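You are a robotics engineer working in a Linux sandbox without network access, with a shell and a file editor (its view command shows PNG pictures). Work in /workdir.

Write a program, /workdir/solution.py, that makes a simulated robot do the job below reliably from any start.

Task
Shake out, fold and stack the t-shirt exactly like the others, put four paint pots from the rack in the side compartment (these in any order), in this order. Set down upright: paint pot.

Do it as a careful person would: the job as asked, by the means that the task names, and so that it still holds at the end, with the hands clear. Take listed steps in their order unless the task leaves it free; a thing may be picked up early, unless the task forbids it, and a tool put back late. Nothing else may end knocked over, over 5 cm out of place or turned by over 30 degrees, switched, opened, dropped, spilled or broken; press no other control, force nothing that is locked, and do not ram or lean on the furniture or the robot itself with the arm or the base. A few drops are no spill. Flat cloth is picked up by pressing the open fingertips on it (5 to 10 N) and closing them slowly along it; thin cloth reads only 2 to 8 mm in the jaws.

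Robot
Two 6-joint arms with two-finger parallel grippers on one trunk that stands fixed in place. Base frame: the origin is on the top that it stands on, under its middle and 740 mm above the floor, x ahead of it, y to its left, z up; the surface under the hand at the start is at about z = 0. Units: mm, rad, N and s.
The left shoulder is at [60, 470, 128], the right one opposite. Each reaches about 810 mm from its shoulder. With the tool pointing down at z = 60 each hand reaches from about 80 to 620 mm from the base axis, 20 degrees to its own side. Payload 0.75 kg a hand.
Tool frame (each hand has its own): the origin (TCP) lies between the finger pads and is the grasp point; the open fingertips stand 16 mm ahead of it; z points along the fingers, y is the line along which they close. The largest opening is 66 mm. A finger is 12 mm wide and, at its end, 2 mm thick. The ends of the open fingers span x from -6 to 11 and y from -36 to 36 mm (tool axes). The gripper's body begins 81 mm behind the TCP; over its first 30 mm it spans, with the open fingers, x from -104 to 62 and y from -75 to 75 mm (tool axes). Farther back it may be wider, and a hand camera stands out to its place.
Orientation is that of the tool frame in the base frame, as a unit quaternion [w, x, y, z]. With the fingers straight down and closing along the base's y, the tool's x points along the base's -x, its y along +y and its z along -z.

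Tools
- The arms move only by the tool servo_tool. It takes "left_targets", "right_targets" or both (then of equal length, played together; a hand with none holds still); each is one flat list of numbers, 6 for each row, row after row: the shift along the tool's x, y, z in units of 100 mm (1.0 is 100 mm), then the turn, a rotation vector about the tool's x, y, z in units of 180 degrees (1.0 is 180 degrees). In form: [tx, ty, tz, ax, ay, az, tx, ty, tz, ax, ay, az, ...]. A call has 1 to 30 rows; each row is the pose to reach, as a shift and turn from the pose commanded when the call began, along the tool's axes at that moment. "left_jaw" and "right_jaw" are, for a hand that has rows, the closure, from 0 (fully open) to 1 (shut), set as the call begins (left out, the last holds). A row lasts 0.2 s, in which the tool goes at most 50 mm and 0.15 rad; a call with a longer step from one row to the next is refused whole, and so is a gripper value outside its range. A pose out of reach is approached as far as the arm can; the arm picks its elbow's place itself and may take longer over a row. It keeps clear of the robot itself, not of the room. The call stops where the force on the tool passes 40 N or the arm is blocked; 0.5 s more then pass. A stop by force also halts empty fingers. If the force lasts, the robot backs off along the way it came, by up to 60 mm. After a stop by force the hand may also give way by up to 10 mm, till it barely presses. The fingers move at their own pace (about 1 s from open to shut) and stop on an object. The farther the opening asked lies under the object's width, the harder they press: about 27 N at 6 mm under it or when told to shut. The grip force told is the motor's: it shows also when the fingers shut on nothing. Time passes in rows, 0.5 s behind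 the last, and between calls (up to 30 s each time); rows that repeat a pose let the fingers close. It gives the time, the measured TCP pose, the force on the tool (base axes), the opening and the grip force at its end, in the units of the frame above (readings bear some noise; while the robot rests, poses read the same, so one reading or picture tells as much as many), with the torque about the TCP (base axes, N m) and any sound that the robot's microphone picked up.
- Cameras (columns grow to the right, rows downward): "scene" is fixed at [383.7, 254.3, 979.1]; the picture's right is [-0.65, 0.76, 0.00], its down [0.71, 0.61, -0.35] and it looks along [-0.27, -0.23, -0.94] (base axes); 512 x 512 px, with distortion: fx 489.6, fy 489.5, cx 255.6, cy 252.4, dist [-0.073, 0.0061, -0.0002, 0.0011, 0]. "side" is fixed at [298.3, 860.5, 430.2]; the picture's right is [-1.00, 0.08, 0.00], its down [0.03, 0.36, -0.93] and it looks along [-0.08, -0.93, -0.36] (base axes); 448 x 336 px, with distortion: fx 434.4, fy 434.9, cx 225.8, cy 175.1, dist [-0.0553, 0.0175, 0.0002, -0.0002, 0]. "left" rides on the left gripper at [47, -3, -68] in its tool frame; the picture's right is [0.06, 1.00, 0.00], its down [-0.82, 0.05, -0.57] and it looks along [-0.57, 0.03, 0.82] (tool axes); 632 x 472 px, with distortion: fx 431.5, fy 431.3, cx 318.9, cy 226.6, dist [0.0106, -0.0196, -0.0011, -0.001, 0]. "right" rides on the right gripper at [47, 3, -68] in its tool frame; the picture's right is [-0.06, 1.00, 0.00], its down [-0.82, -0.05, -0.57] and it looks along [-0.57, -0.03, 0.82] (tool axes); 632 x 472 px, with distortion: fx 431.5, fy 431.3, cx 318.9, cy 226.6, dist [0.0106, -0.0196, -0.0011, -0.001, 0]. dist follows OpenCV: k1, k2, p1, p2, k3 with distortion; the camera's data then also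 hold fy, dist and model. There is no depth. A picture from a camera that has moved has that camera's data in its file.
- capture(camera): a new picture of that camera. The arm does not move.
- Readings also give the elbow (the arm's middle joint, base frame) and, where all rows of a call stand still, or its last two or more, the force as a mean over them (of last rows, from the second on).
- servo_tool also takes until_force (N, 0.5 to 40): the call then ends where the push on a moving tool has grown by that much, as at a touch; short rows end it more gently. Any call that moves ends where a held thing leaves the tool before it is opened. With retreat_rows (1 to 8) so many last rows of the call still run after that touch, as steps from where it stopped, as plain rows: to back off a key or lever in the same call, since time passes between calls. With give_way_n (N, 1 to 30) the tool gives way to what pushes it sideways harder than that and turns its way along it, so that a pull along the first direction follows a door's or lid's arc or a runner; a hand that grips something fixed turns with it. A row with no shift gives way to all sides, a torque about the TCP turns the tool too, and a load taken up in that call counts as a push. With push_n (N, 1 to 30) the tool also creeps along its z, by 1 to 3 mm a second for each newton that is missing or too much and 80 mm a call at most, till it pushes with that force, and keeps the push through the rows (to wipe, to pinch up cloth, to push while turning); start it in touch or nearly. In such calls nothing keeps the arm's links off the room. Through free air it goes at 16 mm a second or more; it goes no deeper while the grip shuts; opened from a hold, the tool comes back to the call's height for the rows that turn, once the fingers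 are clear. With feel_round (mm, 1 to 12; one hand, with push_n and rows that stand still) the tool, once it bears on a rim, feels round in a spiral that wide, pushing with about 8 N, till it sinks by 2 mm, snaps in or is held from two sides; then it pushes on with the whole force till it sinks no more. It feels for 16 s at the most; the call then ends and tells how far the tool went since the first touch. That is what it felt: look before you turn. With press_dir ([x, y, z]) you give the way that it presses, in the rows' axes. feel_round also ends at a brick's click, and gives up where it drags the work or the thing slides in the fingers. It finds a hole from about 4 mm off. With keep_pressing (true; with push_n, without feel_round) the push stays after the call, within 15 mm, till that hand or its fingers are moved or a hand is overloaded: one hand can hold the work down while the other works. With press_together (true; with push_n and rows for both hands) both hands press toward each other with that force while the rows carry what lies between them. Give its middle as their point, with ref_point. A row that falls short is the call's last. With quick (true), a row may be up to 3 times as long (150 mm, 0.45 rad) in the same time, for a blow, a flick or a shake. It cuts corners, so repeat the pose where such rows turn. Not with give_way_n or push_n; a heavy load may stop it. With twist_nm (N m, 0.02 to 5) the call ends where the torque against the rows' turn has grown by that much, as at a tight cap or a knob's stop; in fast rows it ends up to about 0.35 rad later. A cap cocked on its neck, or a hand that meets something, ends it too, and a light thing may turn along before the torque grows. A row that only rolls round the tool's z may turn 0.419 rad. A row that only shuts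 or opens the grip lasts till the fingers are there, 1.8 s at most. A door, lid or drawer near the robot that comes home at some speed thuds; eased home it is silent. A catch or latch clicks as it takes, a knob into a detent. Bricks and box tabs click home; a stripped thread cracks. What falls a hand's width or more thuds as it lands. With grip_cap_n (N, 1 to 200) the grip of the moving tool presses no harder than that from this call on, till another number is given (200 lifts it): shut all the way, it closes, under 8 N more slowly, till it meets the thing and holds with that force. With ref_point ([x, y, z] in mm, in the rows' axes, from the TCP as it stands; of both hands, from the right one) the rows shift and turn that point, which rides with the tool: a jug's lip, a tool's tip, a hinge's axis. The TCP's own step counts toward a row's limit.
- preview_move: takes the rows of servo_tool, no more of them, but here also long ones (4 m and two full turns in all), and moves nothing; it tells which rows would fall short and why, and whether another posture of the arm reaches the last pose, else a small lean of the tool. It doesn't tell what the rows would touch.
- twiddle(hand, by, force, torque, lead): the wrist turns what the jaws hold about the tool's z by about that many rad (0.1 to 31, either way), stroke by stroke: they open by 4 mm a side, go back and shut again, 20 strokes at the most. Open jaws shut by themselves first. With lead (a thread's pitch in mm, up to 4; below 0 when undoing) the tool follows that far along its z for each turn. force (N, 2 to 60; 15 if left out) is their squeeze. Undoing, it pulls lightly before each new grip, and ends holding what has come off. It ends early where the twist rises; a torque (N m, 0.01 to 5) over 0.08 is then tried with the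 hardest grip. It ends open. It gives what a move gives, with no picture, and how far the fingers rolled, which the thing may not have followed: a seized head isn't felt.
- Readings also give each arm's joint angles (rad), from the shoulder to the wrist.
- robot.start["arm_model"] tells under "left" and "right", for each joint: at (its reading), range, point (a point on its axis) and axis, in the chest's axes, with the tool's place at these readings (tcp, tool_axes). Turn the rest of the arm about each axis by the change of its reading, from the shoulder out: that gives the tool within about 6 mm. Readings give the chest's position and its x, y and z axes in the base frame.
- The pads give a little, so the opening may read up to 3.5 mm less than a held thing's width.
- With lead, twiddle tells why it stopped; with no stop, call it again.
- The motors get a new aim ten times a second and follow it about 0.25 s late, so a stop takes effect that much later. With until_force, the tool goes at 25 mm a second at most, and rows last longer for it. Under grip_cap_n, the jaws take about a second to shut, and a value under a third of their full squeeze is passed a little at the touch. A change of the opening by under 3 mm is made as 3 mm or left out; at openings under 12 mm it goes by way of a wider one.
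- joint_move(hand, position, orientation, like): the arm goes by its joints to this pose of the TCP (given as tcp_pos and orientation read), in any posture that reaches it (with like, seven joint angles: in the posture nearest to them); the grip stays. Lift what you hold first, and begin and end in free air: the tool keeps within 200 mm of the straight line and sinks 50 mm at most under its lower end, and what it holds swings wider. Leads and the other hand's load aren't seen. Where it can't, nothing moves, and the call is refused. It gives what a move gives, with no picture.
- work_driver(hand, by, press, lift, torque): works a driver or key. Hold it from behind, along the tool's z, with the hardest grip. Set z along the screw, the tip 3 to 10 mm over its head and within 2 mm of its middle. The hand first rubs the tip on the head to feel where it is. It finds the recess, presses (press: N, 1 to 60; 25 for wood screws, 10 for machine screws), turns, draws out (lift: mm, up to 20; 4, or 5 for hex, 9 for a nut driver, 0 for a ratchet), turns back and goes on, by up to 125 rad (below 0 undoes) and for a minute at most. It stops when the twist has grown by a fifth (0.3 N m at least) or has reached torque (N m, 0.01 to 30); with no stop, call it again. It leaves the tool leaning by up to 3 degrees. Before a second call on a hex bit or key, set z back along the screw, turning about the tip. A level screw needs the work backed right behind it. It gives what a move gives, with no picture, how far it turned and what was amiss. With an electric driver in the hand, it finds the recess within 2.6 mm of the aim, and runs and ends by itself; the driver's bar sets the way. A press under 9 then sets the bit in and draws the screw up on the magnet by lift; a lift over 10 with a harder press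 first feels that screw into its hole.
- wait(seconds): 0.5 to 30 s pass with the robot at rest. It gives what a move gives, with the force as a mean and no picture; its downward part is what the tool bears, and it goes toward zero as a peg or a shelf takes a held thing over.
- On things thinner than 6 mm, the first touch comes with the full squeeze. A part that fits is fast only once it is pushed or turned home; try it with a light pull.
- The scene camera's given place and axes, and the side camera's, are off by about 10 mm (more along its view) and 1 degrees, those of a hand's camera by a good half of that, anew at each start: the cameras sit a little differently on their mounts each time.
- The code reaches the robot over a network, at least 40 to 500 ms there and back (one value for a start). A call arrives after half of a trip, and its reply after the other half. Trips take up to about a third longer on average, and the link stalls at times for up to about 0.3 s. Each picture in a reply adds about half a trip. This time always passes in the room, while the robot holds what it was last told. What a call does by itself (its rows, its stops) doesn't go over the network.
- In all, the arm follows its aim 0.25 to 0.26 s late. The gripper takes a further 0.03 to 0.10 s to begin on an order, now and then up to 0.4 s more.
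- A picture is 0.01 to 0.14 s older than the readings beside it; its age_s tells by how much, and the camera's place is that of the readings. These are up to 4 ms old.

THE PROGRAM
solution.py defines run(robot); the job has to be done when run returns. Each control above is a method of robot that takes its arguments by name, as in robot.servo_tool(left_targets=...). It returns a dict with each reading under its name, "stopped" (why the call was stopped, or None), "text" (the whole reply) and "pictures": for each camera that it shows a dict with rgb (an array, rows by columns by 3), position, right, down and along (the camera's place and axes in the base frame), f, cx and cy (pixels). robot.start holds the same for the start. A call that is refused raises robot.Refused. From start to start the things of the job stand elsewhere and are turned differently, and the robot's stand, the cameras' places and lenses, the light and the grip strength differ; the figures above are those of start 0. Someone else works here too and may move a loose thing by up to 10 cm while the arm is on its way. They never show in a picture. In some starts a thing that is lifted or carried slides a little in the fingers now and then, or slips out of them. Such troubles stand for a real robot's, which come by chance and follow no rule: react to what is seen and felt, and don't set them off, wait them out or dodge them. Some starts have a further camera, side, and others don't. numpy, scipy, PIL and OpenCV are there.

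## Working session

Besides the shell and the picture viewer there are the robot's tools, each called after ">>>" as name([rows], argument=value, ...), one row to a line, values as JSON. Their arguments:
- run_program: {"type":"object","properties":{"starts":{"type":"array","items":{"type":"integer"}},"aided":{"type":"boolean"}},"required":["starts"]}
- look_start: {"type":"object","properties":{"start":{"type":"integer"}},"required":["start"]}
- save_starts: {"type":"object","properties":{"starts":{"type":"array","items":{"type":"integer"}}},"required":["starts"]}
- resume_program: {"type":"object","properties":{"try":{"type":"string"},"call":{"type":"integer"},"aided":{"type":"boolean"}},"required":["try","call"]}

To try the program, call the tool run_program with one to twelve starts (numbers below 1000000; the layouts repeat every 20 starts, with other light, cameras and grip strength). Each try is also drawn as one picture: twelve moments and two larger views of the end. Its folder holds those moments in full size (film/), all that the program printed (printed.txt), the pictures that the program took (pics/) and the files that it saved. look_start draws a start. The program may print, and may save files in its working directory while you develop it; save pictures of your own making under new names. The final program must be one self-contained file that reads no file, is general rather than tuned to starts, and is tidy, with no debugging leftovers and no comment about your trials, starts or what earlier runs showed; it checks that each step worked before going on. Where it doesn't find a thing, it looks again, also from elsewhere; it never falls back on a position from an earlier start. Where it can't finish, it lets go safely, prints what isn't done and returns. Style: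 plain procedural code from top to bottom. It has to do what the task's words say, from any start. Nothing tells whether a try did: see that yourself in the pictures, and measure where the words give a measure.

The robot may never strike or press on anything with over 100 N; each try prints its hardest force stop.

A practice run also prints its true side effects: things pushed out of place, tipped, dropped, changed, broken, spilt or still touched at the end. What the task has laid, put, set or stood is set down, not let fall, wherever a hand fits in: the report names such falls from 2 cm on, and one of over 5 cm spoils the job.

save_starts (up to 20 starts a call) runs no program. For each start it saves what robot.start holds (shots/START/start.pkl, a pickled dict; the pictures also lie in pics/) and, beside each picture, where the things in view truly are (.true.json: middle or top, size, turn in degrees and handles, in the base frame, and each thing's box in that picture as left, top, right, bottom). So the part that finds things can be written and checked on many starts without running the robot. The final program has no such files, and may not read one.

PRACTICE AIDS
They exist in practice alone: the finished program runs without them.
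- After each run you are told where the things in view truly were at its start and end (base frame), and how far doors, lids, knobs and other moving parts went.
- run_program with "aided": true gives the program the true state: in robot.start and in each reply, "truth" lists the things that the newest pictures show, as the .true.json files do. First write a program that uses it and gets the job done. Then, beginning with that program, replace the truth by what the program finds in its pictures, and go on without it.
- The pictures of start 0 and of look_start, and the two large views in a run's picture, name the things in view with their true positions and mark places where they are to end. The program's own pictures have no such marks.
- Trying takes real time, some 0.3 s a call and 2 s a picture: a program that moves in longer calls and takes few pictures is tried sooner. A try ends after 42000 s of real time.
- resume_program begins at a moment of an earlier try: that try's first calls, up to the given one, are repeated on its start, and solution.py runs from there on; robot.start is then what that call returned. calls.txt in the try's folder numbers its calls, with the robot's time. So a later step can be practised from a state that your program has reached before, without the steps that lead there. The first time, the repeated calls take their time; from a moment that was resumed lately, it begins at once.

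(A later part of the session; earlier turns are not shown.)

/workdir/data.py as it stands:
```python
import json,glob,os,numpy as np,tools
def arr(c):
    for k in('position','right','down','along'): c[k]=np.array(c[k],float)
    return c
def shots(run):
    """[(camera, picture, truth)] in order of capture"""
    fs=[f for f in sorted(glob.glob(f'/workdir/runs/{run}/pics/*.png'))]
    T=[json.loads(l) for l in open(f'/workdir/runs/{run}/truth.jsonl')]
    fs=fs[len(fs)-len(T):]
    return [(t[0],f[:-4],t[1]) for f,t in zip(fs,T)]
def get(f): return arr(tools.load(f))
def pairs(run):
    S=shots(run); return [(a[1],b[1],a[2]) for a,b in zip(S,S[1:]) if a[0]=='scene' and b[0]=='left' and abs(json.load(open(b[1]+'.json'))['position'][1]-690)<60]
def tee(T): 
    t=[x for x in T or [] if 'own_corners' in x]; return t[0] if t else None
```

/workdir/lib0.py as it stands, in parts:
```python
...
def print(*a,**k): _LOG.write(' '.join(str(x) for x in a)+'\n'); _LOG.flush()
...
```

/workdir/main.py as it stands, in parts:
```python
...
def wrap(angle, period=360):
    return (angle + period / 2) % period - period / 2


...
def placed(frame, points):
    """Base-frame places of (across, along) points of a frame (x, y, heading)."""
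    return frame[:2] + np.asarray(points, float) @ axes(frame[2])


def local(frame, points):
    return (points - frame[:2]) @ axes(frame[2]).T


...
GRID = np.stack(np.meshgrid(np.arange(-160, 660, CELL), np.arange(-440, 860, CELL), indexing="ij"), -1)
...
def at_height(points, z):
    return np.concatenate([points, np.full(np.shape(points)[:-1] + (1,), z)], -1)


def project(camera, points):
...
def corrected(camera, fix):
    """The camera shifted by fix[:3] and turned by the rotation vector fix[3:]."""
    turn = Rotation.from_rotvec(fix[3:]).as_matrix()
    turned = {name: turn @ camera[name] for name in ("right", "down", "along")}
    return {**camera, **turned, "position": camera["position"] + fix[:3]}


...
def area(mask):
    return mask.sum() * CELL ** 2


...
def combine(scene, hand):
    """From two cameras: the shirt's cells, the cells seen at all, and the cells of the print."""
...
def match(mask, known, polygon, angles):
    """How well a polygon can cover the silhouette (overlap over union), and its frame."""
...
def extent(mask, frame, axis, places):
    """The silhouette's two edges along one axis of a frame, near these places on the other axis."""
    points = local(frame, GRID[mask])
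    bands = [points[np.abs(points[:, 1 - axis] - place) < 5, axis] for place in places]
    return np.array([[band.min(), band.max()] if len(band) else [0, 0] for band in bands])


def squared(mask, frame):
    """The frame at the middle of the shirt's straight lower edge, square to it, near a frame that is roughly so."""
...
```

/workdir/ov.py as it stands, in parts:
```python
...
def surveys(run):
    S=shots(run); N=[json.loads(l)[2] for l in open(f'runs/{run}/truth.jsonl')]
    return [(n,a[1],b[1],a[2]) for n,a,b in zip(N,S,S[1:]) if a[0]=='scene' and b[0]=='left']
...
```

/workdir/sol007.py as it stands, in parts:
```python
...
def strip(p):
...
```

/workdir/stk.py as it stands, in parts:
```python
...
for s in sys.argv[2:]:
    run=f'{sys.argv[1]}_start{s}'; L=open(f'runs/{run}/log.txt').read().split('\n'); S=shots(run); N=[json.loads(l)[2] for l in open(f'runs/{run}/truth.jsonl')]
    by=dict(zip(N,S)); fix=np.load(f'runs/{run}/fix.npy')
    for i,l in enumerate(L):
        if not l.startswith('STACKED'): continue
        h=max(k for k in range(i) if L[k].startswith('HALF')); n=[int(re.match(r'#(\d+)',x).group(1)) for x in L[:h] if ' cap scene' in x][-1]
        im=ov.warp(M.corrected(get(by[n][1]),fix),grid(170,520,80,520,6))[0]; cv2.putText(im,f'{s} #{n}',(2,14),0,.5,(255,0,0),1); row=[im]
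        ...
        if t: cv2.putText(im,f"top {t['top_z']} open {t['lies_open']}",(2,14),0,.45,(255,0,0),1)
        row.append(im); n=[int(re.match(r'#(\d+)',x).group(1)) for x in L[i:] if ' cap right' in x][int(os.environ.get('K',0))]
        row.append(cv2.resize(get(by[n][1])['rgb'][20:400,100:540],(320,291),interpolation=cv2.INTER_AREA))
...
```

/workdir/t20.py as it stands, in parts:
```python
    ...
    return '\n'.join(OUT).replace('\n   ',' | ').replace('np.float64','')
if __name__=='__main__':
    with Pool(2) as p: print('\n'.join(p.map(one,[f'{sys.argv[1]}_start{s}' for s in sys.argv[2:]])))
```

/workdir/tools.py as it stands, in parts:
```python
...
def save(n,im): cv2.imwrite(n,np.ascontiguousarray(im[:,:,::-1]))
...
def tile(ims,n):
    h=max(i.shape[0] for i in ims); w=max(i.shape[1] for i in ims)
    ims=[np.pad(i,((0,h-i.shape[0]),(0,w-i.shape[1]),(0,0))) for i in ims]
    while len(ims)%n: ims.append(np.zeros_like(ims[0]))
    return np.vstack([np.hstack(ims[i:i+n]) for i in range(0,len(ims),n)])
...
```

View /workdir/v/a.png

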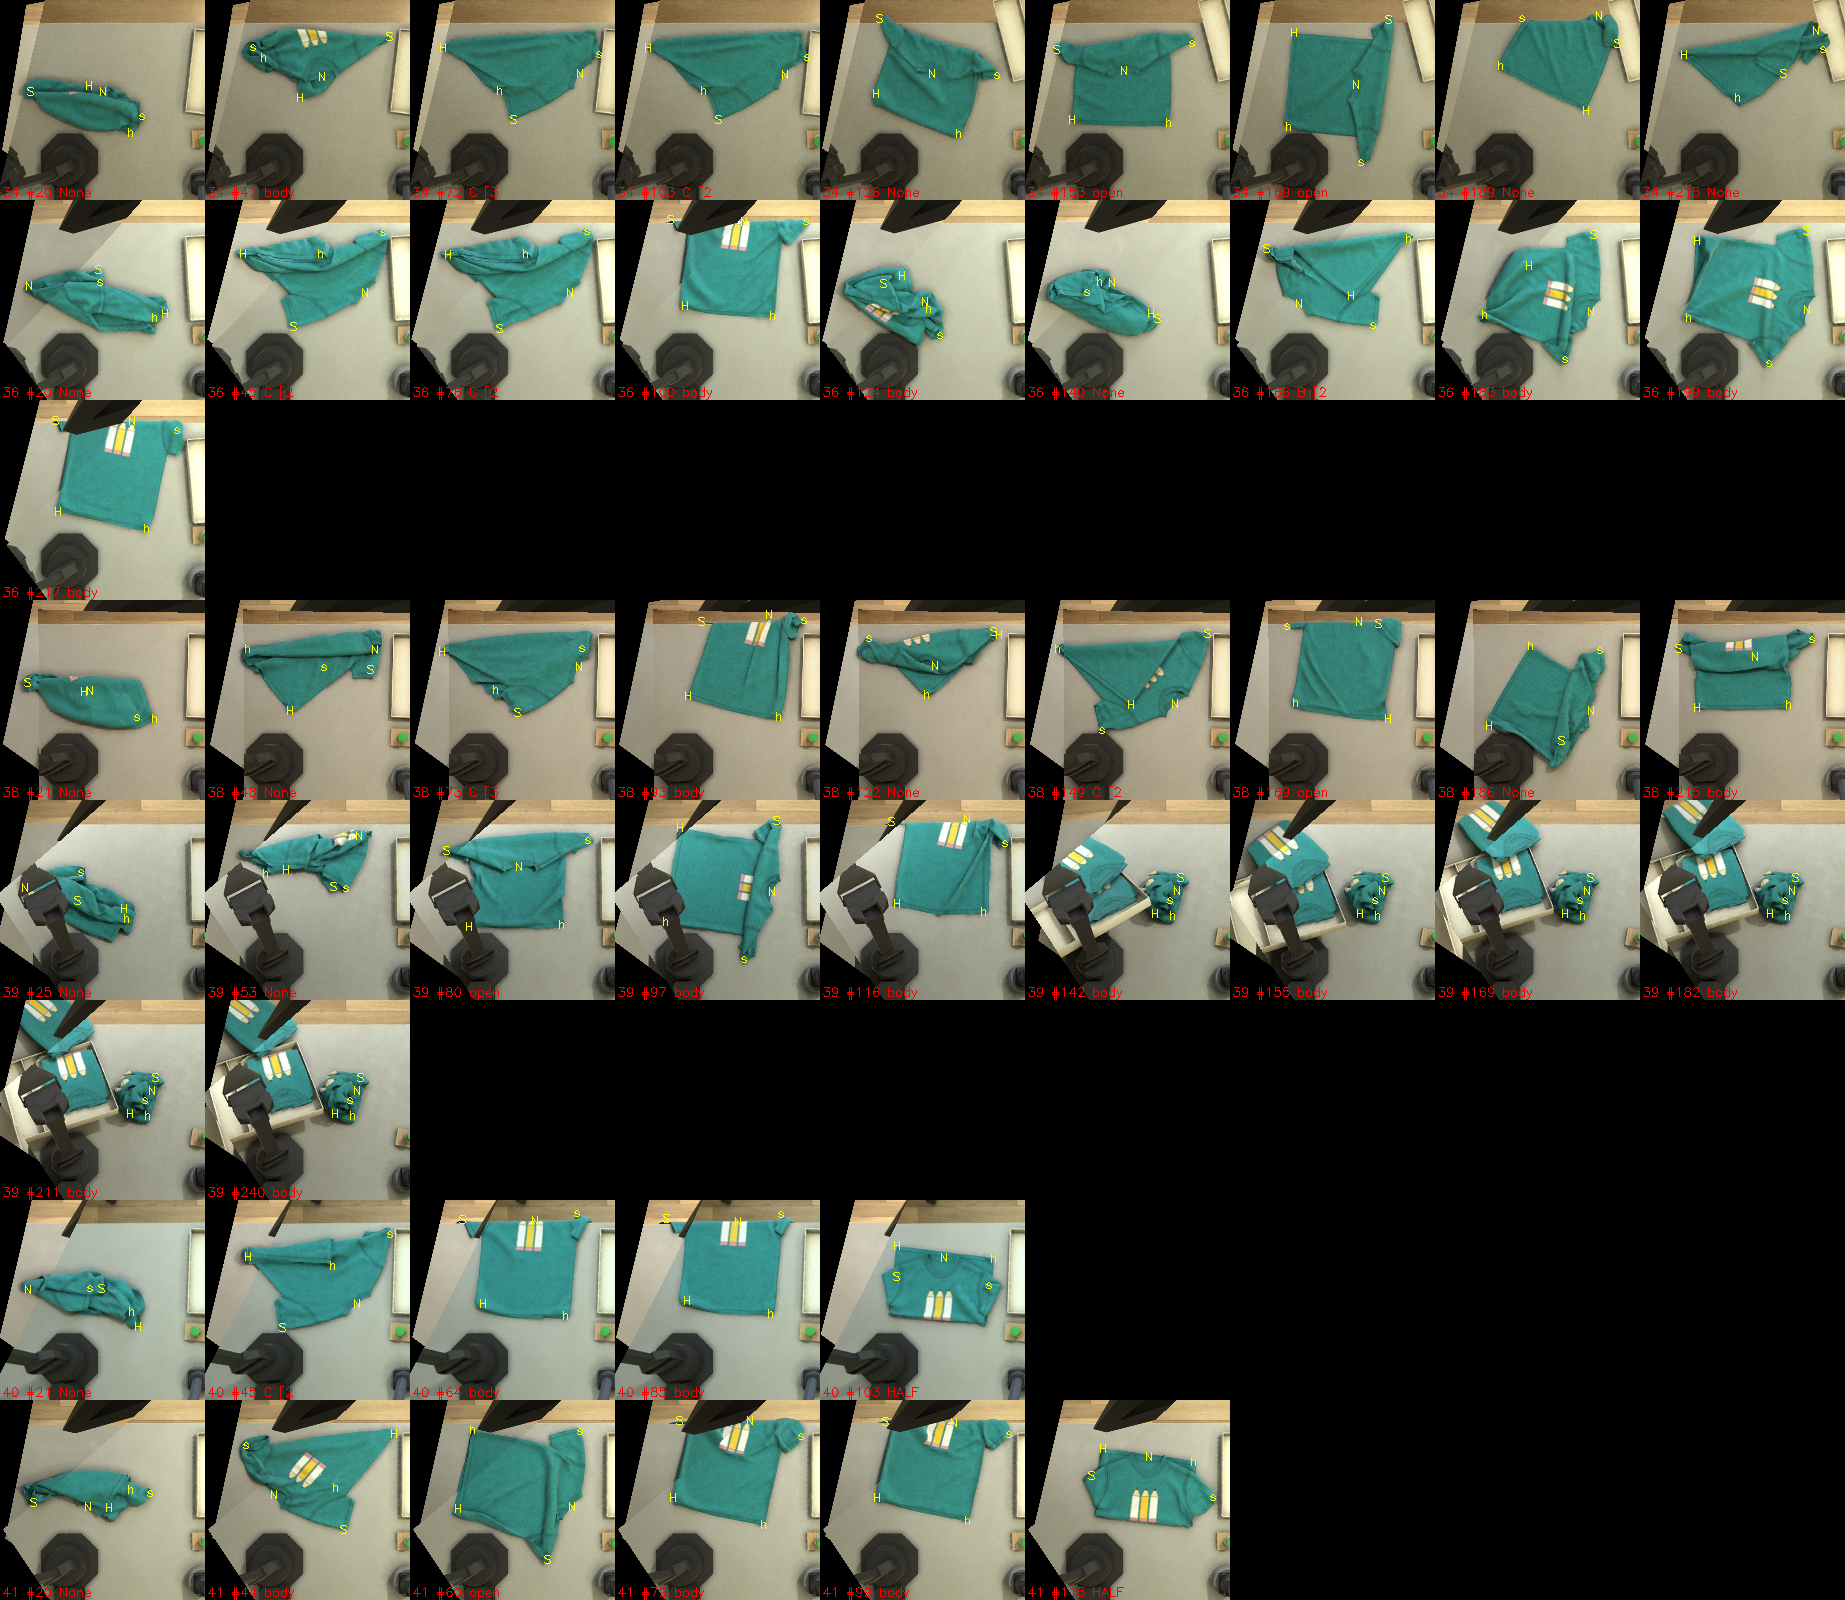

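```bash
cd /workdir && cat > bx.py <<'E'
"""when the box moved: python bx.py RUN starts"""
import sys,json,re,numpy as np
for s in sys.argv[2:]:
    run=f'runs/{sys.argv[1]}_start{s}'; L=open(run+'/log.txt').read().split('\n'); last={}; ln=0
    for l in open(run+'/truth.jsonl'):
        c,T,n=json.loads(l)
        for x in T or []:
            k=x.get('name',x.get('what'))
            if k in('gift box','rack'):
                p=np.r_[x['centre'][:2],x['yaw']]
                if k in last and np.abs(p-last[k][0]).max()>2.5:
                    i=[j for j,q in enumerate(L) if q.startswith(f'#{n} ')][0]; ctx=[q.strip()[:90] for q in L[:i] if re.search('move |F hold|P hold|far end|ROUND None',q)][-1:]
                    print(s,k,last[k][1],'->',n,np.round(p-last[k][0]),'at',np.round(p),ctx)
                last[k]=(p,n)
E
python bx.py 033 32 33 34 35 36 37 38 40 41 42 43; grep -E "^#(7[3-9]|8[0-9]|10[4-9]|11[0-9]|12[0-5])\[|press|move|BOX" runs/033_start34/log.txt | sed -n '1,200p' | awk '/move lay_by_sh/{c++} c==2' | cut -c1-200 | head -34
```

```text
32 gift box 30 -> 47 [-1. -3.  0.] at [ 370. -132.   94.] ['far end [195.1 179.2] 458 663']
34 gift box 75 -> 103 [-4. -5.  1.] at [ 367. -140.   84.] ["move lay_by_shoulders 1 {'right': [449, 55, 53, 0], 'left': [224, 362, -33, 0]}"]
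34 rack 106 -> 126 [-1. -5.  0.] at [ 147. -105.   92.] ["move lay_by_shoulders 1 {'right': [436, 43, 53, 0], 'left': [224, 362, -33, 0]}"]
34 gift box 106 -> 156 [168.  34.  20.] at [ 535. -106.  104.] ["move lay_by_side -1 {'right': [496, 134, 54, 0], 'left': [209, 222, -17, 0]}"]
36 gift box 48 -> 76 [-6. -7.  1.] at [ 365. -129.   95.] ["move lay_by_shoulders 1 {'right': [479, 83, 52, 0], 'left': [213, 351, -37, 0]}"]
37 gift box 29 -> 46 [-2. -3.  0.] at [ 357. -128.   92.] ['far end [293.2 168. ] 454 679']
42 gift box 108 -> 128 [-4. -7. -1.] at [ 352. -152.   88.] ["move lay_by_side -1 {'right': [536, 26, 46, 0], 'left': [224, 180, -26, 0]}"]
   move lay_by_shoulders 1 {'right': [436, 43, 53, 0], 'left': [224, 362, -33, 0]}
#105[4s] servo t=174.3  | l [229 360  46] e=[1 0 5] F=[ 0 -1  3] w=37.8 | r [435  38  57] e=[ 0 -4 14] F=[1 2 3] w=37.8
#107[6s] servo t=175.8  | l [227 362  18] e=[0 1 4] F=[2 1 5] w=37.8 | r [439  44  46] e=[ 5 -2 42] F=[-12 -18  20] w=37.8
   press ('right', [4.6, 2.0, 24.5], 17.4) ('left', [-0.7, 1.0, -1.2], 2.2)
#108[9s] servo t=176.6  | l [227 361  18] e=[1 1 5] F=[ 0  3 14] w=37.4 | r [440  44  46] e=[ 5 -2 42] F=[-12 -18  19] w=37.8
   press ('right', [4.8, 2.3, 24.4], 16.0) ('left', [-0.6, 0.9, -1.7], 10.8)
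#109[19s] servo t=178.1  | l [227 358  18] e=[ 0 -2  5] F=[-2 -1 12] w=2.3 | r [452  38  46] e=[18 -8 43] F=[ -6 -13  19] w=0.0
#110[12s] servo t=179.1  | l [227 358  18] e=[ 0 -2  5] F=[-2 -1 14] w=2.3 | r [434  36  53] e=[ -1  -5 -13] F=[ 0  1 -4] w=0.0
#111[16s] servo t=180.5  | l [227 358  18] e=[ 0 -2  5] F=[-1 -1 15] w=2.3 | r [434  38  58] e=[-1 -4 -9] F=[ 9 14 -1] w=48.4
#112[10s] servo t=181.3  | l [227 358  18] e=[ 0 -2  5] F=[-1 -1 13] w=2.3 | r [436  40  56] e=[ 1 -2 13] F=[2 3 3] w=48.4
#113[12s] servo t=182.3  | l [227 358  18] e=[ 0 -2  5] F=[-1 -2 13] w=2.3 | r [435  39  21] e=[ 1 -4 17] F=[6 8 9] w=48.4
   press ('right', [0.2, -2.7, -0.2], 6.2)
#114[16s] servo t=183.6  | l [227 358  18] e=[ 0 -2  5] F=[-1 -1 14] w=2.3 | r [436  38  21] e=[ 2 -5 17] F=[0 0 8] w=16.8
#115[55s] servo t=187.9  | l [239 500 493] e=[ 1 -2 -2] F=[1 0 4] w=2.0 | r [166 146 481] e=[  1  16 -14] F=[ 4 23 11] w=4.3
#116[11s] servo t=188.8  | l [240 521 491] e=[-1 -1 -4] F=[ -2  -2 -10] w=2.0 | r [166 146 481] e=[  2  16 -14] F=[ 2 23 10] w=4.3
#117[10s] servo t=189.6  | l [245 539 492] e=[ 0 -3 -3] F=[ -2  -2 -11] w=2.0 | r [166 146 481] e=[  2  16 -14] F=[ 3 23 11] w=4.3
#118[10s] servo t=190.4  | l [245 527 493] e=[ 2  1 -2] F=[0 2 2] w=2.0 | r [167 146 481] e=[  2  16 -14] F=[ 3 22 10] w=4.3
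#119[25s] servo t=192.5  | l [243 524 493] e=[ 1 -2 -2] F=[ -1   0 -12] w=2.0 | r [169 139 490] e=[ 4  9 -4] F=[ -3 -19 -19] w=4.3
#120[54s] servo t=196.3  | l [601 473  68] e=[-5  3  6] F=[-17   0  -1] w=2.0 | r [538  71  60] e=[-12   1  -2] F=[-17 -16   1] w=7.8
#121[19s] servo t=197.7  | l [602 472  68] e=[-4  2  6] F=[-15   0  -1] w=41.7 | r [544  69  62] e=[-6 -1  0] F=[-8 -7  0] w=41.7
#122[2s] servo t=199.2  | l [606 473 198] e=[ 0  2 -8] F=[ 2  0 -3] w=41.7 | r [531  54 187] e=[-2  4 -9] F=[16 17  4] w=41.7
#123[3s] servo t=202.6  | l [405 661 333] e=[ 5  1 -7] F=[ 0 -1 -6] w=65.9 | r [ 282 -429  280] e=[2 1 0] F=[5 2 4] w=65.9
#124[1s] joint t=203.4  | l [405 661 334] e=[ 5  1 -6] F=[-1 -1 -6] w=65.9 | r [ 282 -429  280] e=[2 1 0] F=[6 2 4] w=65.9
#125[1s] joint t=204.3  | l [405 661 334] e=[ 5  1 -6] F=[-1 -1 -6] w=65.9 | r [ 282 -430  279] e=[ 2  0 -1] F=[5 3 5] w=65.9
   press ('left', [-0.6, 0.6, 1.3], 4.6)
   press ('left', [0.3, 0.6, 1.1], 7.1)
   press ('right', [2.9, -2.2, -4.6], 2.0)
   press ('right', [3.5, 0.5, -5.1], 6.9)
   move lay_by_side -1 {'right': [496, 134, 54, 0], 'left': [209, 222, -17, 0]}
   press ('right', [0.1, 0.2, -0.4], 4.3) ('left', [1.2, -0.5, -0.2], 4.3)
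   press ('right', [0.0, 2.4, -1.3], 6.4) ('left', [1.3, -1.0, -0.5], 9.9)
```

```bash
cd /workdir && cat > top.py <<'E'
"""python top.py RUN starts : straight-down right-camera view, registered on the box rim"""
import sys,re,json,numpy as np,cv2,os,main as M
from data import *; from tools import tile,save; import ov
def load(run):
    L=open(f'runs/{run}/log.txt').read().split('\n'); S=shots(run); N=[json.loads(l)[2] for l in open(f'runs/{run}/truth.jsonl')]; by=dict(zip(N,S))
    for i,l in enumerate(L):
        if l.startswith('STACKED'):
            b=[x for x in L[:i] if x.startswith('BOX')][-1]; box=np.array(re.match(r'BOX \[(.*?)\]',b).group(1).split(),float)
            n=[int(re.match(r'#(\d+)',x).group(1)) for x in L[i:] if ' cap right' in x]; m=[int(re.match(r'#(\d+)',x).group(1)) for x in L[i:] if ' cap scene' in x][0]
            yield box,[get(by[k][1]) for k in n[:2]],M.corrected(get(by[m][1]),np.load(f'runs/{run}/fix.npy')),by[m][2]
if __name__=='__main__':
    ims=[]
    for s in sys.argv[2:]:
        for box,cams,sc,T in load(f'{sys.argv[1]}_start{s}'):
            im=cams[-1]['rgb'].copy(); cv2.putText(im,s,(2,20),0,.7,(255,0,0),2)
            rim=M.project(cams[-1],M.at_height(M.placed(box,M.BOX_HALF*M.CORNERS),30.)); cv2.polylines(im,[np.int32(rim)],True,(255,0,0),1)
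            ims.append(im[:,80:560])
    save('v/a.png',tile(ims,4))
E
python top.py 033 32 33 35 37 40 41 42 43
```

```text
(no output)
```

View /workdir/v/a.png

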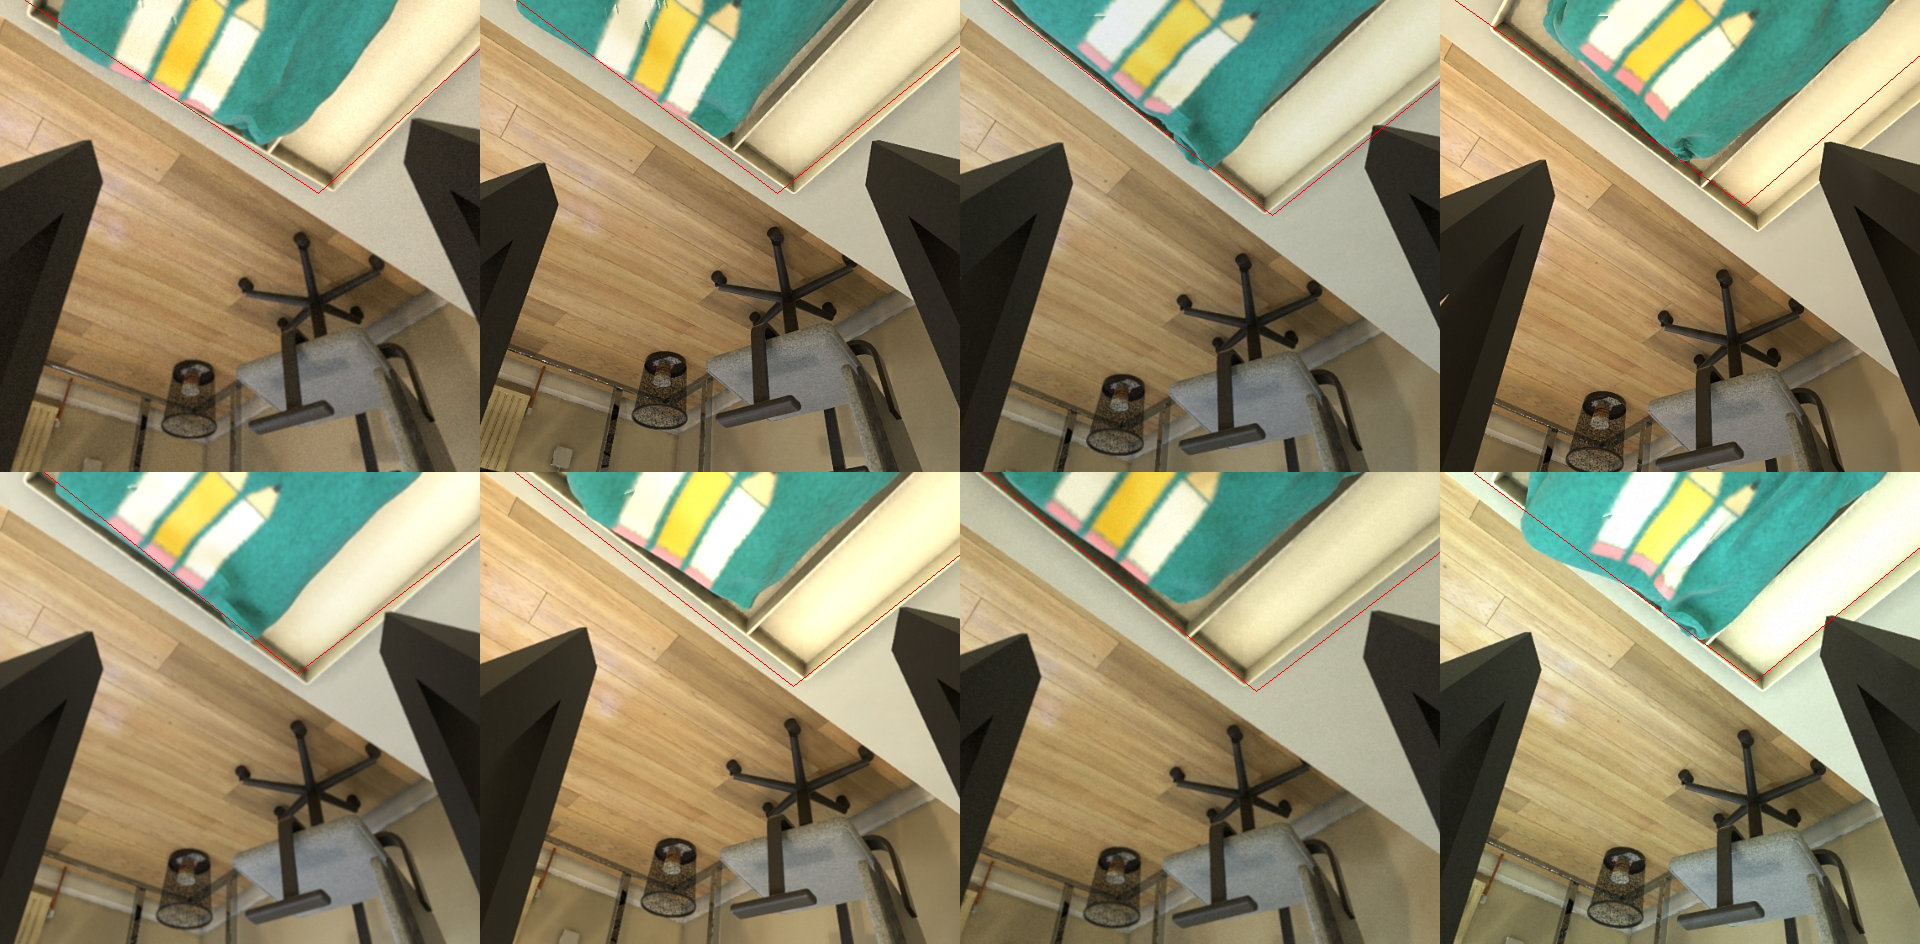

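```bash
cd /workdir && python - <<'E'
import json
for l in list(open('runs/033_start32/truth.jsonl'))[-3:-2]:
    for x in json.loads(l)[1]:
        if 'shirt' in str(x.get('name',x.get('what'))): print(x)
E
ls runs/033_start32 runs/033_start32/film; tail -5 runs/033_start32/pics/*.json | head -0
```

```text
{'name': 'teal t-shirt', 'centre': [394.0, -165.0, 59.0], 'corners': [[505.0, -260.0, 67.0], [466.0, -58.0, 65.0], [278.0, -62.0, 45.0], [268.0, -255.0, 48.0]], 'top_z': 92.0, 'own_corners': [[281.0, -184.0, 47.0], [269.0, -101.0, 56.0], [396.0, -172.0, 53.0], [379.0, -121.0, 47.0]], 'lies_open': 0.27, 'neck': [279.0, -181.0, 58.0]}
{'name': 'folded t-shirt', 'centre': [377.0, -179.0, 35.0], 'size': [215.0, 244.0, 21.0], 'yaw': 95.0, 'tilt': 0, 'foot_top_z': [25.0, 45.0]}
{'name': 'folded t-shirt', 'centre': [367.0, -185.0, 14.0], 'size': [215.0, 244.0, 21.0], 'yaw': 93.0, 'tilt': 0, 'foot_top_z': [2.0, 26.0]}
runs/033_start32:
calls.txt
film
film.png
fix.npy
log.txt
pics
printed.txt
solution.py
text.txt
truth.jsonl

runs/033_start32/film:
00_0s.png
01_7s.png
02_32s.png
03_53s.png
04_84s.png
05_104s.png
06_140s.png
07_173s.png
08_222s.png
09_258s.png
10_309s.png
11_332s.pngtail: option used in invalid context -- 5
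```

View /workdir/runs/033_start41/film.png

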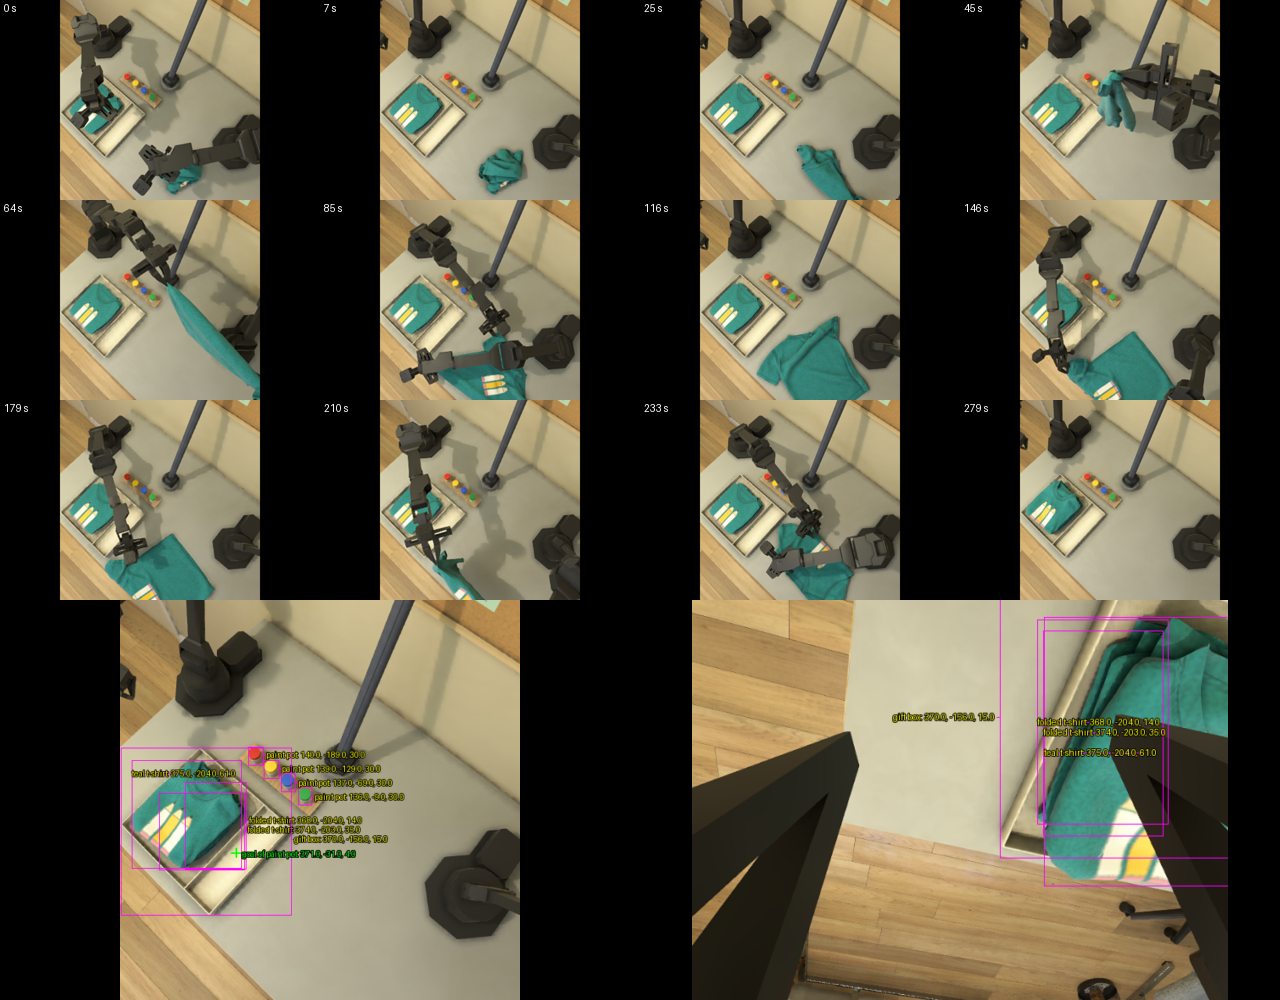

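```bash
cd /workdir && cat > tc.py <<'E'
"""true corners of the stacked shirt in the pile frame (across: - is the compartment side; along: - is the collar end)"""
import sys,json,re,numpy as np,main as M
for s in sys.argv[2:]:
    run=f'runs/{sys.argv[1]}_start{s}'; L=open(run+'/log.txt').read().split('\n'); R=[json.loads(l) for l in open(run+'/truth.jsonl')]
    for i,l in enumerate(L):
        if not l.startswith('STACKED'): continue
        n=[int(re.match(r'#(\d+)',x).group(1)) for x in L[i:] if ' cap ' in x][0]
        A=[x for c,T,k in R if k<=n+5 for x in T or []]; p=[x for x in A if x['name']=='folded t-shirt' and x['centre'][2]>30][-1]; t=[x for x in A if 'neck' in x][-1]
        fr=np.r_[p['centre'][:2],M.wrap(p['yaw'],90)]; q=lambda v:M.local(fr,np.array(v)[...,:2]).round().astype(int).tolist()
        c=np.array(q(t['corners'])); c=c[np.lexsort((c[:,0],c[:,1]>0))]
        b=[x for x in L[:i] if x.startswith('BOX')][-1]; box=np.array(re.match(r'BOX \[(.*?)\]',b).group(1).split(),float)
        print(s,'out',(np.abs(c)-M.PILE_HALF).round().astype(int).tolist(),'mid',q(t['centre']),'neck',q(t['neck']),t['neck'][2],'own',q(t['own_corners']),'top',t['top_z'],'aim',q(M.placed(box,M.PILE_IN_BOX)),round(box[2]-fr[2],1))
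E
python tc.py 033 32 33 35 37 40 41 42 43; python tc.py 032 28 31; grep -h -B0 -A0 "F hold" runs/033_start{32,33,35,37,40,41,42,43}/log.txt; grep -h "  body" runs/033_start{32,33,35,37,40,41,42,43,36,42}/log.txt | awk -F'[][]' '{split($2,a," "); if (a[3]>160 && a[3]<190 && a[1]>380) print}' | cut -c1-120
```

```text
32 out [[18, -34], [-42, -7], [6, -23], [-16, -2]] mid [-12, 18] neck [-7, -98] 58.0 own [[-3, -96], [-87, -101], [-5, 20], [-58, 7]] top 92.0 aim [-1, 1] -0.9
33 out [[-2, -11], [-30, 13], [-18, -2], [-8, 4]] mid [4, 14] neck [22, -103] 62.0 own [[-7, -105], [-63, -119], [38, 4], [-33, 52]] top 87.0 aim [4, 2] -1.1
35 out [[0, -46], [-16, -24], [-6, 10], [20, -19]] mid [2, 27] neck [-29, -96] 65.0 own [[-8, -56], [-14, -34], [24, 46], [-20, 6]] top 91.0 aim [3, 3] -0.8
37 out [[2, -25], [-38, 11], [-32, -3], [-26, -37]] mid [-11, -7] neck [-16, -128] 46.0 own [[-46, -106], [-11, -84], [12, 2], [-65, -46]] top 92.0 aim [3, 2] -0.3
40 out [[14, -30], [-36, 6], [-2, -1], [-12, -9]] mid [-10, 11] neck [-22, -104] 64.0 own [[-10, -114], [-78, -101], [8, 33], [-47, -29]] top 86.0 aim [-3, 3] -0.7
41 out [[-4, -28], [-26, 7], [-14, -17], [-10, -24]] mid [1, 1] neck [9, -112] 64.0 own [[1, -122], [-71, -116], [28, -34], [-26, -8]] top 94.0 aim [0, 1] 0.0
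42 out [[2, -7], [-24, 1], [-28, -20], [-8, -16]] mid [1, -4] neck [-3, -117] 53.0 own [[4, -118], [-99, -118], [20, -47], [-46, -17]] top 93.0 aim [1, 3] -1.1
43 out [[6, -39], [-36, -17], [-4, -2], [-20, 9]] mid [-7, 30] neck [-1, -111] 48.0 own [[-47, -16], [-12, -31], [10, -4], [-32, 1]] top 97.0 aim [2, 2] -0.7
28 out [[4, -25], [-12, -5], [-8, -15], [-30, -16]] mid [-7, 0] neck [-5, -125] 42.0 own [[-4, -93], [-47, -106], [14, -32], [-44, -10]] top 102.0 aim [0, 4] 0.1
31 out [[2, -33], [-28, -5], [12, -8], [-32, 6]] mid [-19, 20] neck [-32, -126] 43.0 own [[-22, -14], [-29, -33], [3, 2], [-60, -22]] top 93.0 aim [-5, 7] -0.5
  F hold [438.  311.  179.9] [449.8 157.2] [450.2 462.2] 738
--
  F hold [467.2 297.4 174.6] [464.2 138.9] [494.2 454.7] 731
--
  F hold [457.5 287.7 173.7] [452.8 134.6] [486.3 439.8] 721
--
  F hold [462.9 316.3 165.1] [435.2 166.1] [513.8 460.8] 739
--
  F hold [460.2 295.8 174.5] [457.6 142.9] [486.8 447.6] 731
--
  F hold [477.7 297.5 174.3] [474.  140.1] [505.3 453.1] 737
--
  F hold [455.7 299.5 166.7] [431.5 145.2] [503.3 449. ] 719
--
  F hold [472.8 302.8 167. ] [449.4 148.2] [520.1 453.7] 731
--
  F hold [448.2 288.7 166. ] [422.9 137.5] [497.3 436.5] 708
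--
  F hold [448.8 290.7 166.1] [424.5 142. ] [496.9 435.8] 712
   body [425.6 310.2 188.1] [460 450 426 414 396 376 352 322 302] -45 [154 159 156]
   body [438.  311.  179.9] [336 336 336 336 336 336 334 334 332] 7 [235 230 198]
   body [467.2 297.4 174.6] [350 348 347 348 348 349 349 348 348] 4 [245 251 247]
   body [457.5 287.7 173.7] [340 340 340 340 342 342 344 346 346] 2 [244 247 250]
   body [462.9 316.3 165.1] [337 337 337 335 337 338 340 340 343] -9 [216 234 242]
   body [460.2 295.8 174.5] [338 340 340 342 340 341 340 341 343] -2 [233 245 230]
   body [477.7 297.5 174.3] [346 344 345 345 344 344 343 345 345] 0 [237 247 234]
   body [455.7 299.5 166.7] [343 343 343 343 343 343 342 341 341] 0 [232 237 230]
   body [472.8 302.8 167. ] [346 346 348 349 349 348 347 347 346] -2 [236 242 235]
   body [448.2 288.7 166. ] [339 339 338 340 339 337 339 336 334] -8 [225 235 222]
   body [448.8 290.7 166.1] [336 335 335 336 338 337 338 337 339] -15 [215 226 239]
   body [463.5 294.7 173. ] [340 338 338 339 339 340 340 341 345] -3 [228 237 232]
   body [446.9 300.8 168.3] [352 351 350 350 351 351 350 351 351] -1 [248 247 245]
   body [448.2 288.7 166. ] [339 339 338 340 339 337 339 336 334] -8 [225 235 222]
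```

```bash
cd /workdir && cat > t21.py <<'E'
import sys,re,numpy as np,main as M,json; from data import *; from ov import surveys
from multiprocessing import Pool
def one(run):
    OUT=[]; L=open(f'runs/{run}/log.txt').read().split('\n')
    for n,a,b,T in surveys(run)[1:]:
        i=[k for k,l in enumerate(L) if l.startswith(f'#{n+1} cap')][0]
        if not L[i+1].startswith('HALF'): continue
        sc=M.corrected(get(a),np.load(f'runs/{run}/fix.npy')); mask,known,pr=M.combine(sc,get(b))
        if M.area(pr)<7000: continue
        fr=M.squared(mask,np.r_[M.GRID[mask].mean(0),174]); P=M.local(fr,M.GRID[pr]); t=tee(T)
        pl=np.arange(-80,-19,10); e=M.extent(pr,fr,0,pl).mean(1); k,c=np.polyfit(pl,e,1)
        nk=M.local(fr,np.array(t['neck'][:2])); hem=M.local(fr,np.array(t['own_corners'])[:2,:2]); hem=hem[np.argsort(hem[:,0])]
        w=[l for l in L[i:] if 'P hold' in l][:1]
        OUT.append(f"{run} tips {-np.percentile(P[:,1],0.5):.0f} mid {P[:,0].mean():.0f} axis->neck {c-225*k:.0f} neck {np.round(nk)} hem {np.int32(hem).tolist()} top {-M.extent(mask,fr,1,[P[:,0].mean()-101])[0,0]:.0f} "+(w[0][:34] if w else ''))
    return '\n'.join(OUT)
if __name__=='__main__':
    with Pool(2) as p: print('\n'.join(p.map(one,sys.argv[1:])))
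E
python t21.py 033_start{32,33,35,37,40,41,42,43} 032_start{28,31}; python - <<'E'
import glob,re,numpy as np
W=[]
for f in glob.glob('/workdir/runs/03[23]_start*/log.txt'):
    L=open(f).read().split('\n')
    for i,l in enumerate(L):
        if 'changed' in l and float(l.split()[-1])>500: print(f,l)
        if l.startswith('#') and 'servo' in l and 'press' in L[i-1]:
            W+=[(float(w),f[14:25],l[:5]) for w in re.findall(r'w=([\d.]+)',l) if 7.5<float(w)<24]
print(sorted(W))
E
```

```text
033_start32 tips 110 mid 7 axis->neck 4 neck [ -11. -231.] hem [[-183, -221], [148, -238]] top 231   P hold -105 -230 27 7.1 3.2 [220
033_start33 tips 104 mid -7 axis->neck 6 neck [   6. -220.] hem [[-180, -242], [148, -251]] top 257   P hold -101 -257 50 4.4 2.1 [213
033_start35 tips 106 mid -1 axis->neck -3 neck [   2. -216.] hem [[-193, -235], [161, -256]] top 242   P hold -74 -243 50 4.2 3.9 [216.
033_start37 tips 121 mid 7 axis->neck 20 neck [  12. -246.] hem [[-187, -205], [115, -243]] top 232   P hold -77 -237 41 5.1 3.2 [222.
033_start40 tips 104 mid -0 axis->neck -5 neck [  -3. -225.] hem [[-181, -237], [167, -251]] top 244   P hold -87 -245 50 6.2 4.0 [222.
033_start41 tips 114 mid 2 axis->neck 5 neck [   5. -235.] hem [[-155, -233], [174, -243]] top 240   P hold -99 -240 48 5.0 2.3 [212.
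033_start42 tips 117 mid -1 axis->neck -4 neck [  -5. -238.] hem [[-164, -232], [175, -234]] top 237   P hold -103 -237 42 7.0 2.6 [220
033_start43 tips 125 mid -5 axis->neck 6 neck [  12. -240.] hem [[-147, -208], [158, -241]] top 231   P hold -95 -232 32 4.2 3.6 [218.
032_start28 tips 129 mid 1 axis->neck 8 neck [   2. -245.] hem [[-188, -217], [167, -226]] top 233   P hold -97 -235 37 5.6 1.8 [210.
032_start31 tips 143 mid 7 axis->neck 20 neck [  -6. -259.] hem [[-183, -204], [159, -223]] top 243   P hold -93 -243 50 4.5 3.2 [200.
/workdir/runs/033_start39/log.txt    changed 14572.0
[(7.8, '033_start40', '#110['), (8.5, '033_start42', '#171['), (8.6, '033_start39', '#129['), (9.2, '033_start39', '#128['), (11.5, '033_start41', '#122['), (11.6, '033_start39', '#121['), (13.2, '032_start31', '#162['), (16.8, '033_start34', '#114[')]
```

```bash
cd /workdir && cat > t22.py <<'E'
import sys,json,re,glob,numpy as np,main as M
out=[]
for run in sorted(glob.glob('runs/03[23]_start*')):
    if run.endswith(('39','29','2_start31')): continue
    L=open(run+'/log.txt').read().split('\n'); B=[(n,np.r_[x['centre'][:2],M.wrap(x['yaw'],90)]) for c,T,n in map(json.loads,open(run+'/truth.jsonl')) for x in T or [] if x['name']=='gift box']
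    n=0
    for l in L:
        m=re.match(r'#(\d+)',l)
        if m: n=int(m.group(1))
        if 'move ' in l and '{' in l:
            d=eval(l[l.index('{'):]); b=[p for k,p in B if k<=n][-1]; a=[p for k,p in B if k>n+8][:1]
            for h,p in d.items():
                g=np.linalg.norm(np.maximum(np.abs(M.local(b,np.array(p[:2],float)))-M.BOX_HALF,0))
                if g<62 and a: out.append((h,round(g),round(np.linalg.norm((a[0]-b)[:2])),p[:2],run[5:],l.split()[1]))
for o in sorted(out): print(*o)
E
python t22.py; grep -h "move lay_by_side 1" runs/033*/log.txt | cut -c1-100;  grep -h -A1 "ROUND by sleeve +1" runs/033*/log.txt | grep move | cut -c1-100
```

```text
left 26 1 [508, 74] 033_start32 lay_by_side
left 27 8 [513, 78] 032_start25 lay_by_side
left 34 0 [509, 84] 033_start36 lay_by_side
left 35 0 [515, 55] 033_start35 lay_by_side
left 37 0 [507, 75] 032_start25 lay_by_side
left 37 0 [508, 52] 032_start21 lay_by_side
left 39 0 [509, 79] 032_start25 lay_by_side
left 39 0 [519, 77] 032_start30 lay_by_side
left 39 0 [520, 54] 033_start41 lay_by_side
left 42 0 [513, 56] 032_start28 lay_by_side
left 48 0 [510, 98] 033_start33 lay_by_side
left 49 0 [507, 69] 032_start23 lay_by_side
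left 54 0 [517, 70] 032_start26 lay_by_side
right 18 171 [436, 43] 033_start34 lay_by_shoulders
right 26 9 [479, 83] 033_start36 lay_by_shoulders
right 27 6 [449, 55] 033_start34 lay_by_shoulders
right 31 8 [536, 26] 033_start42 lay_by_side
right 33 1 [480, 86] 033_start36 lay_by_shoulders
right 36 0 [496, 56] 032_start27 stretch_and_lay
right 38 10 [507, 69] 032_start24 stretch_and_lay
right 42 0 [508, 57] 032_start21 stretch_and_lay
right 44 5 [529, 62] 032_start23 stretch_and_lay
right 45 0 [444, 88] 033_start38 lay_by_shoulders
right 46 0 [460, 78] 033_start40 lay_by_shoulders
right 48 7 [525, 84] 032_start30 stretch_and_lay
right 49 0 [468, 91] 033_start38 lay_by_shoulders
right 53 0 [501, 77] 032_start22 lay_by_side
right 54 0 [492, 74] 032_start27 stretch_and_lay
right 59 0 [483, 80] 032_start27 lay_by_side
right 59 0 [521, 81] 032_start20 stretch_and_lay
right 61 0 [497, 85] 033_start42 lay_by_shoulders
right 61 9 [502, 92] 032_start20 stretch_and_lay
   move lay_by_side 1 {'right': [209, 215, 77, 0], 'left': [508, 74, -25, 0]}
   move lay_by_side 1 {'right': [223, 243, 77, 0], 'left': [510, 98, -26, 0]}
   move lay_by_side 1 {'right': [220, 196, 76, 0], 'left': [515, 55, -25, 0]}
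   move lay_by_side 1 {'right': [492, 136, 54, 0], 'left': [419, 511, -79, 0]}
   move lay_by_side 1 {'right': [208, 208, 77, 0], 'left': [509, 84, -22, 0]}
   move lay_by_side 1 {'right': [188, 249, 79, 0], 'left': [517, 120, -21, 0]}
   move lay_by_side 1 {'right': [192, 221, 79, 0], 'left': [520, 54, -27, 0]}
   move lay_by_side 1 {'right': [204, 237, 78, 0], 'left': [521, 142, -16, 0]}
   move lay_by_shoulders 1 {'right': [449, 55, 53, 0], 'left': [224, 362, -33, 0]}
   move lay_by_shoulders 1 {'right': [436, 43, 53, 0], 'left': [224, 362, -33, 0]}
   move lay_by_shoulders 1 {'right': [479, 83, 52, 0], 'left': [213, 351, -37, 0]}
   move lay_by_shoulders 1 {'right': [480, 86, 52, 0], 'left': [213, 353, -37, 0]}
   move lay_by_shoulders 1 {'right': [468, 91, 53, 0], 'left': [243, 337, -35, 0]}
   move lay_by_shoulders 1 {'right': [444, 88, 55, 0], 'left': [193, 371, -36, 0]}
   move lay_by_shoulders 1 {'right': [460, 78, 53, 0], 'left': [201, 353, -39, 0]}
   move lay_by_shoulders 1 {'right': [497, 85, 51, 0], 'left': [216, 338, -39, 0]}
```

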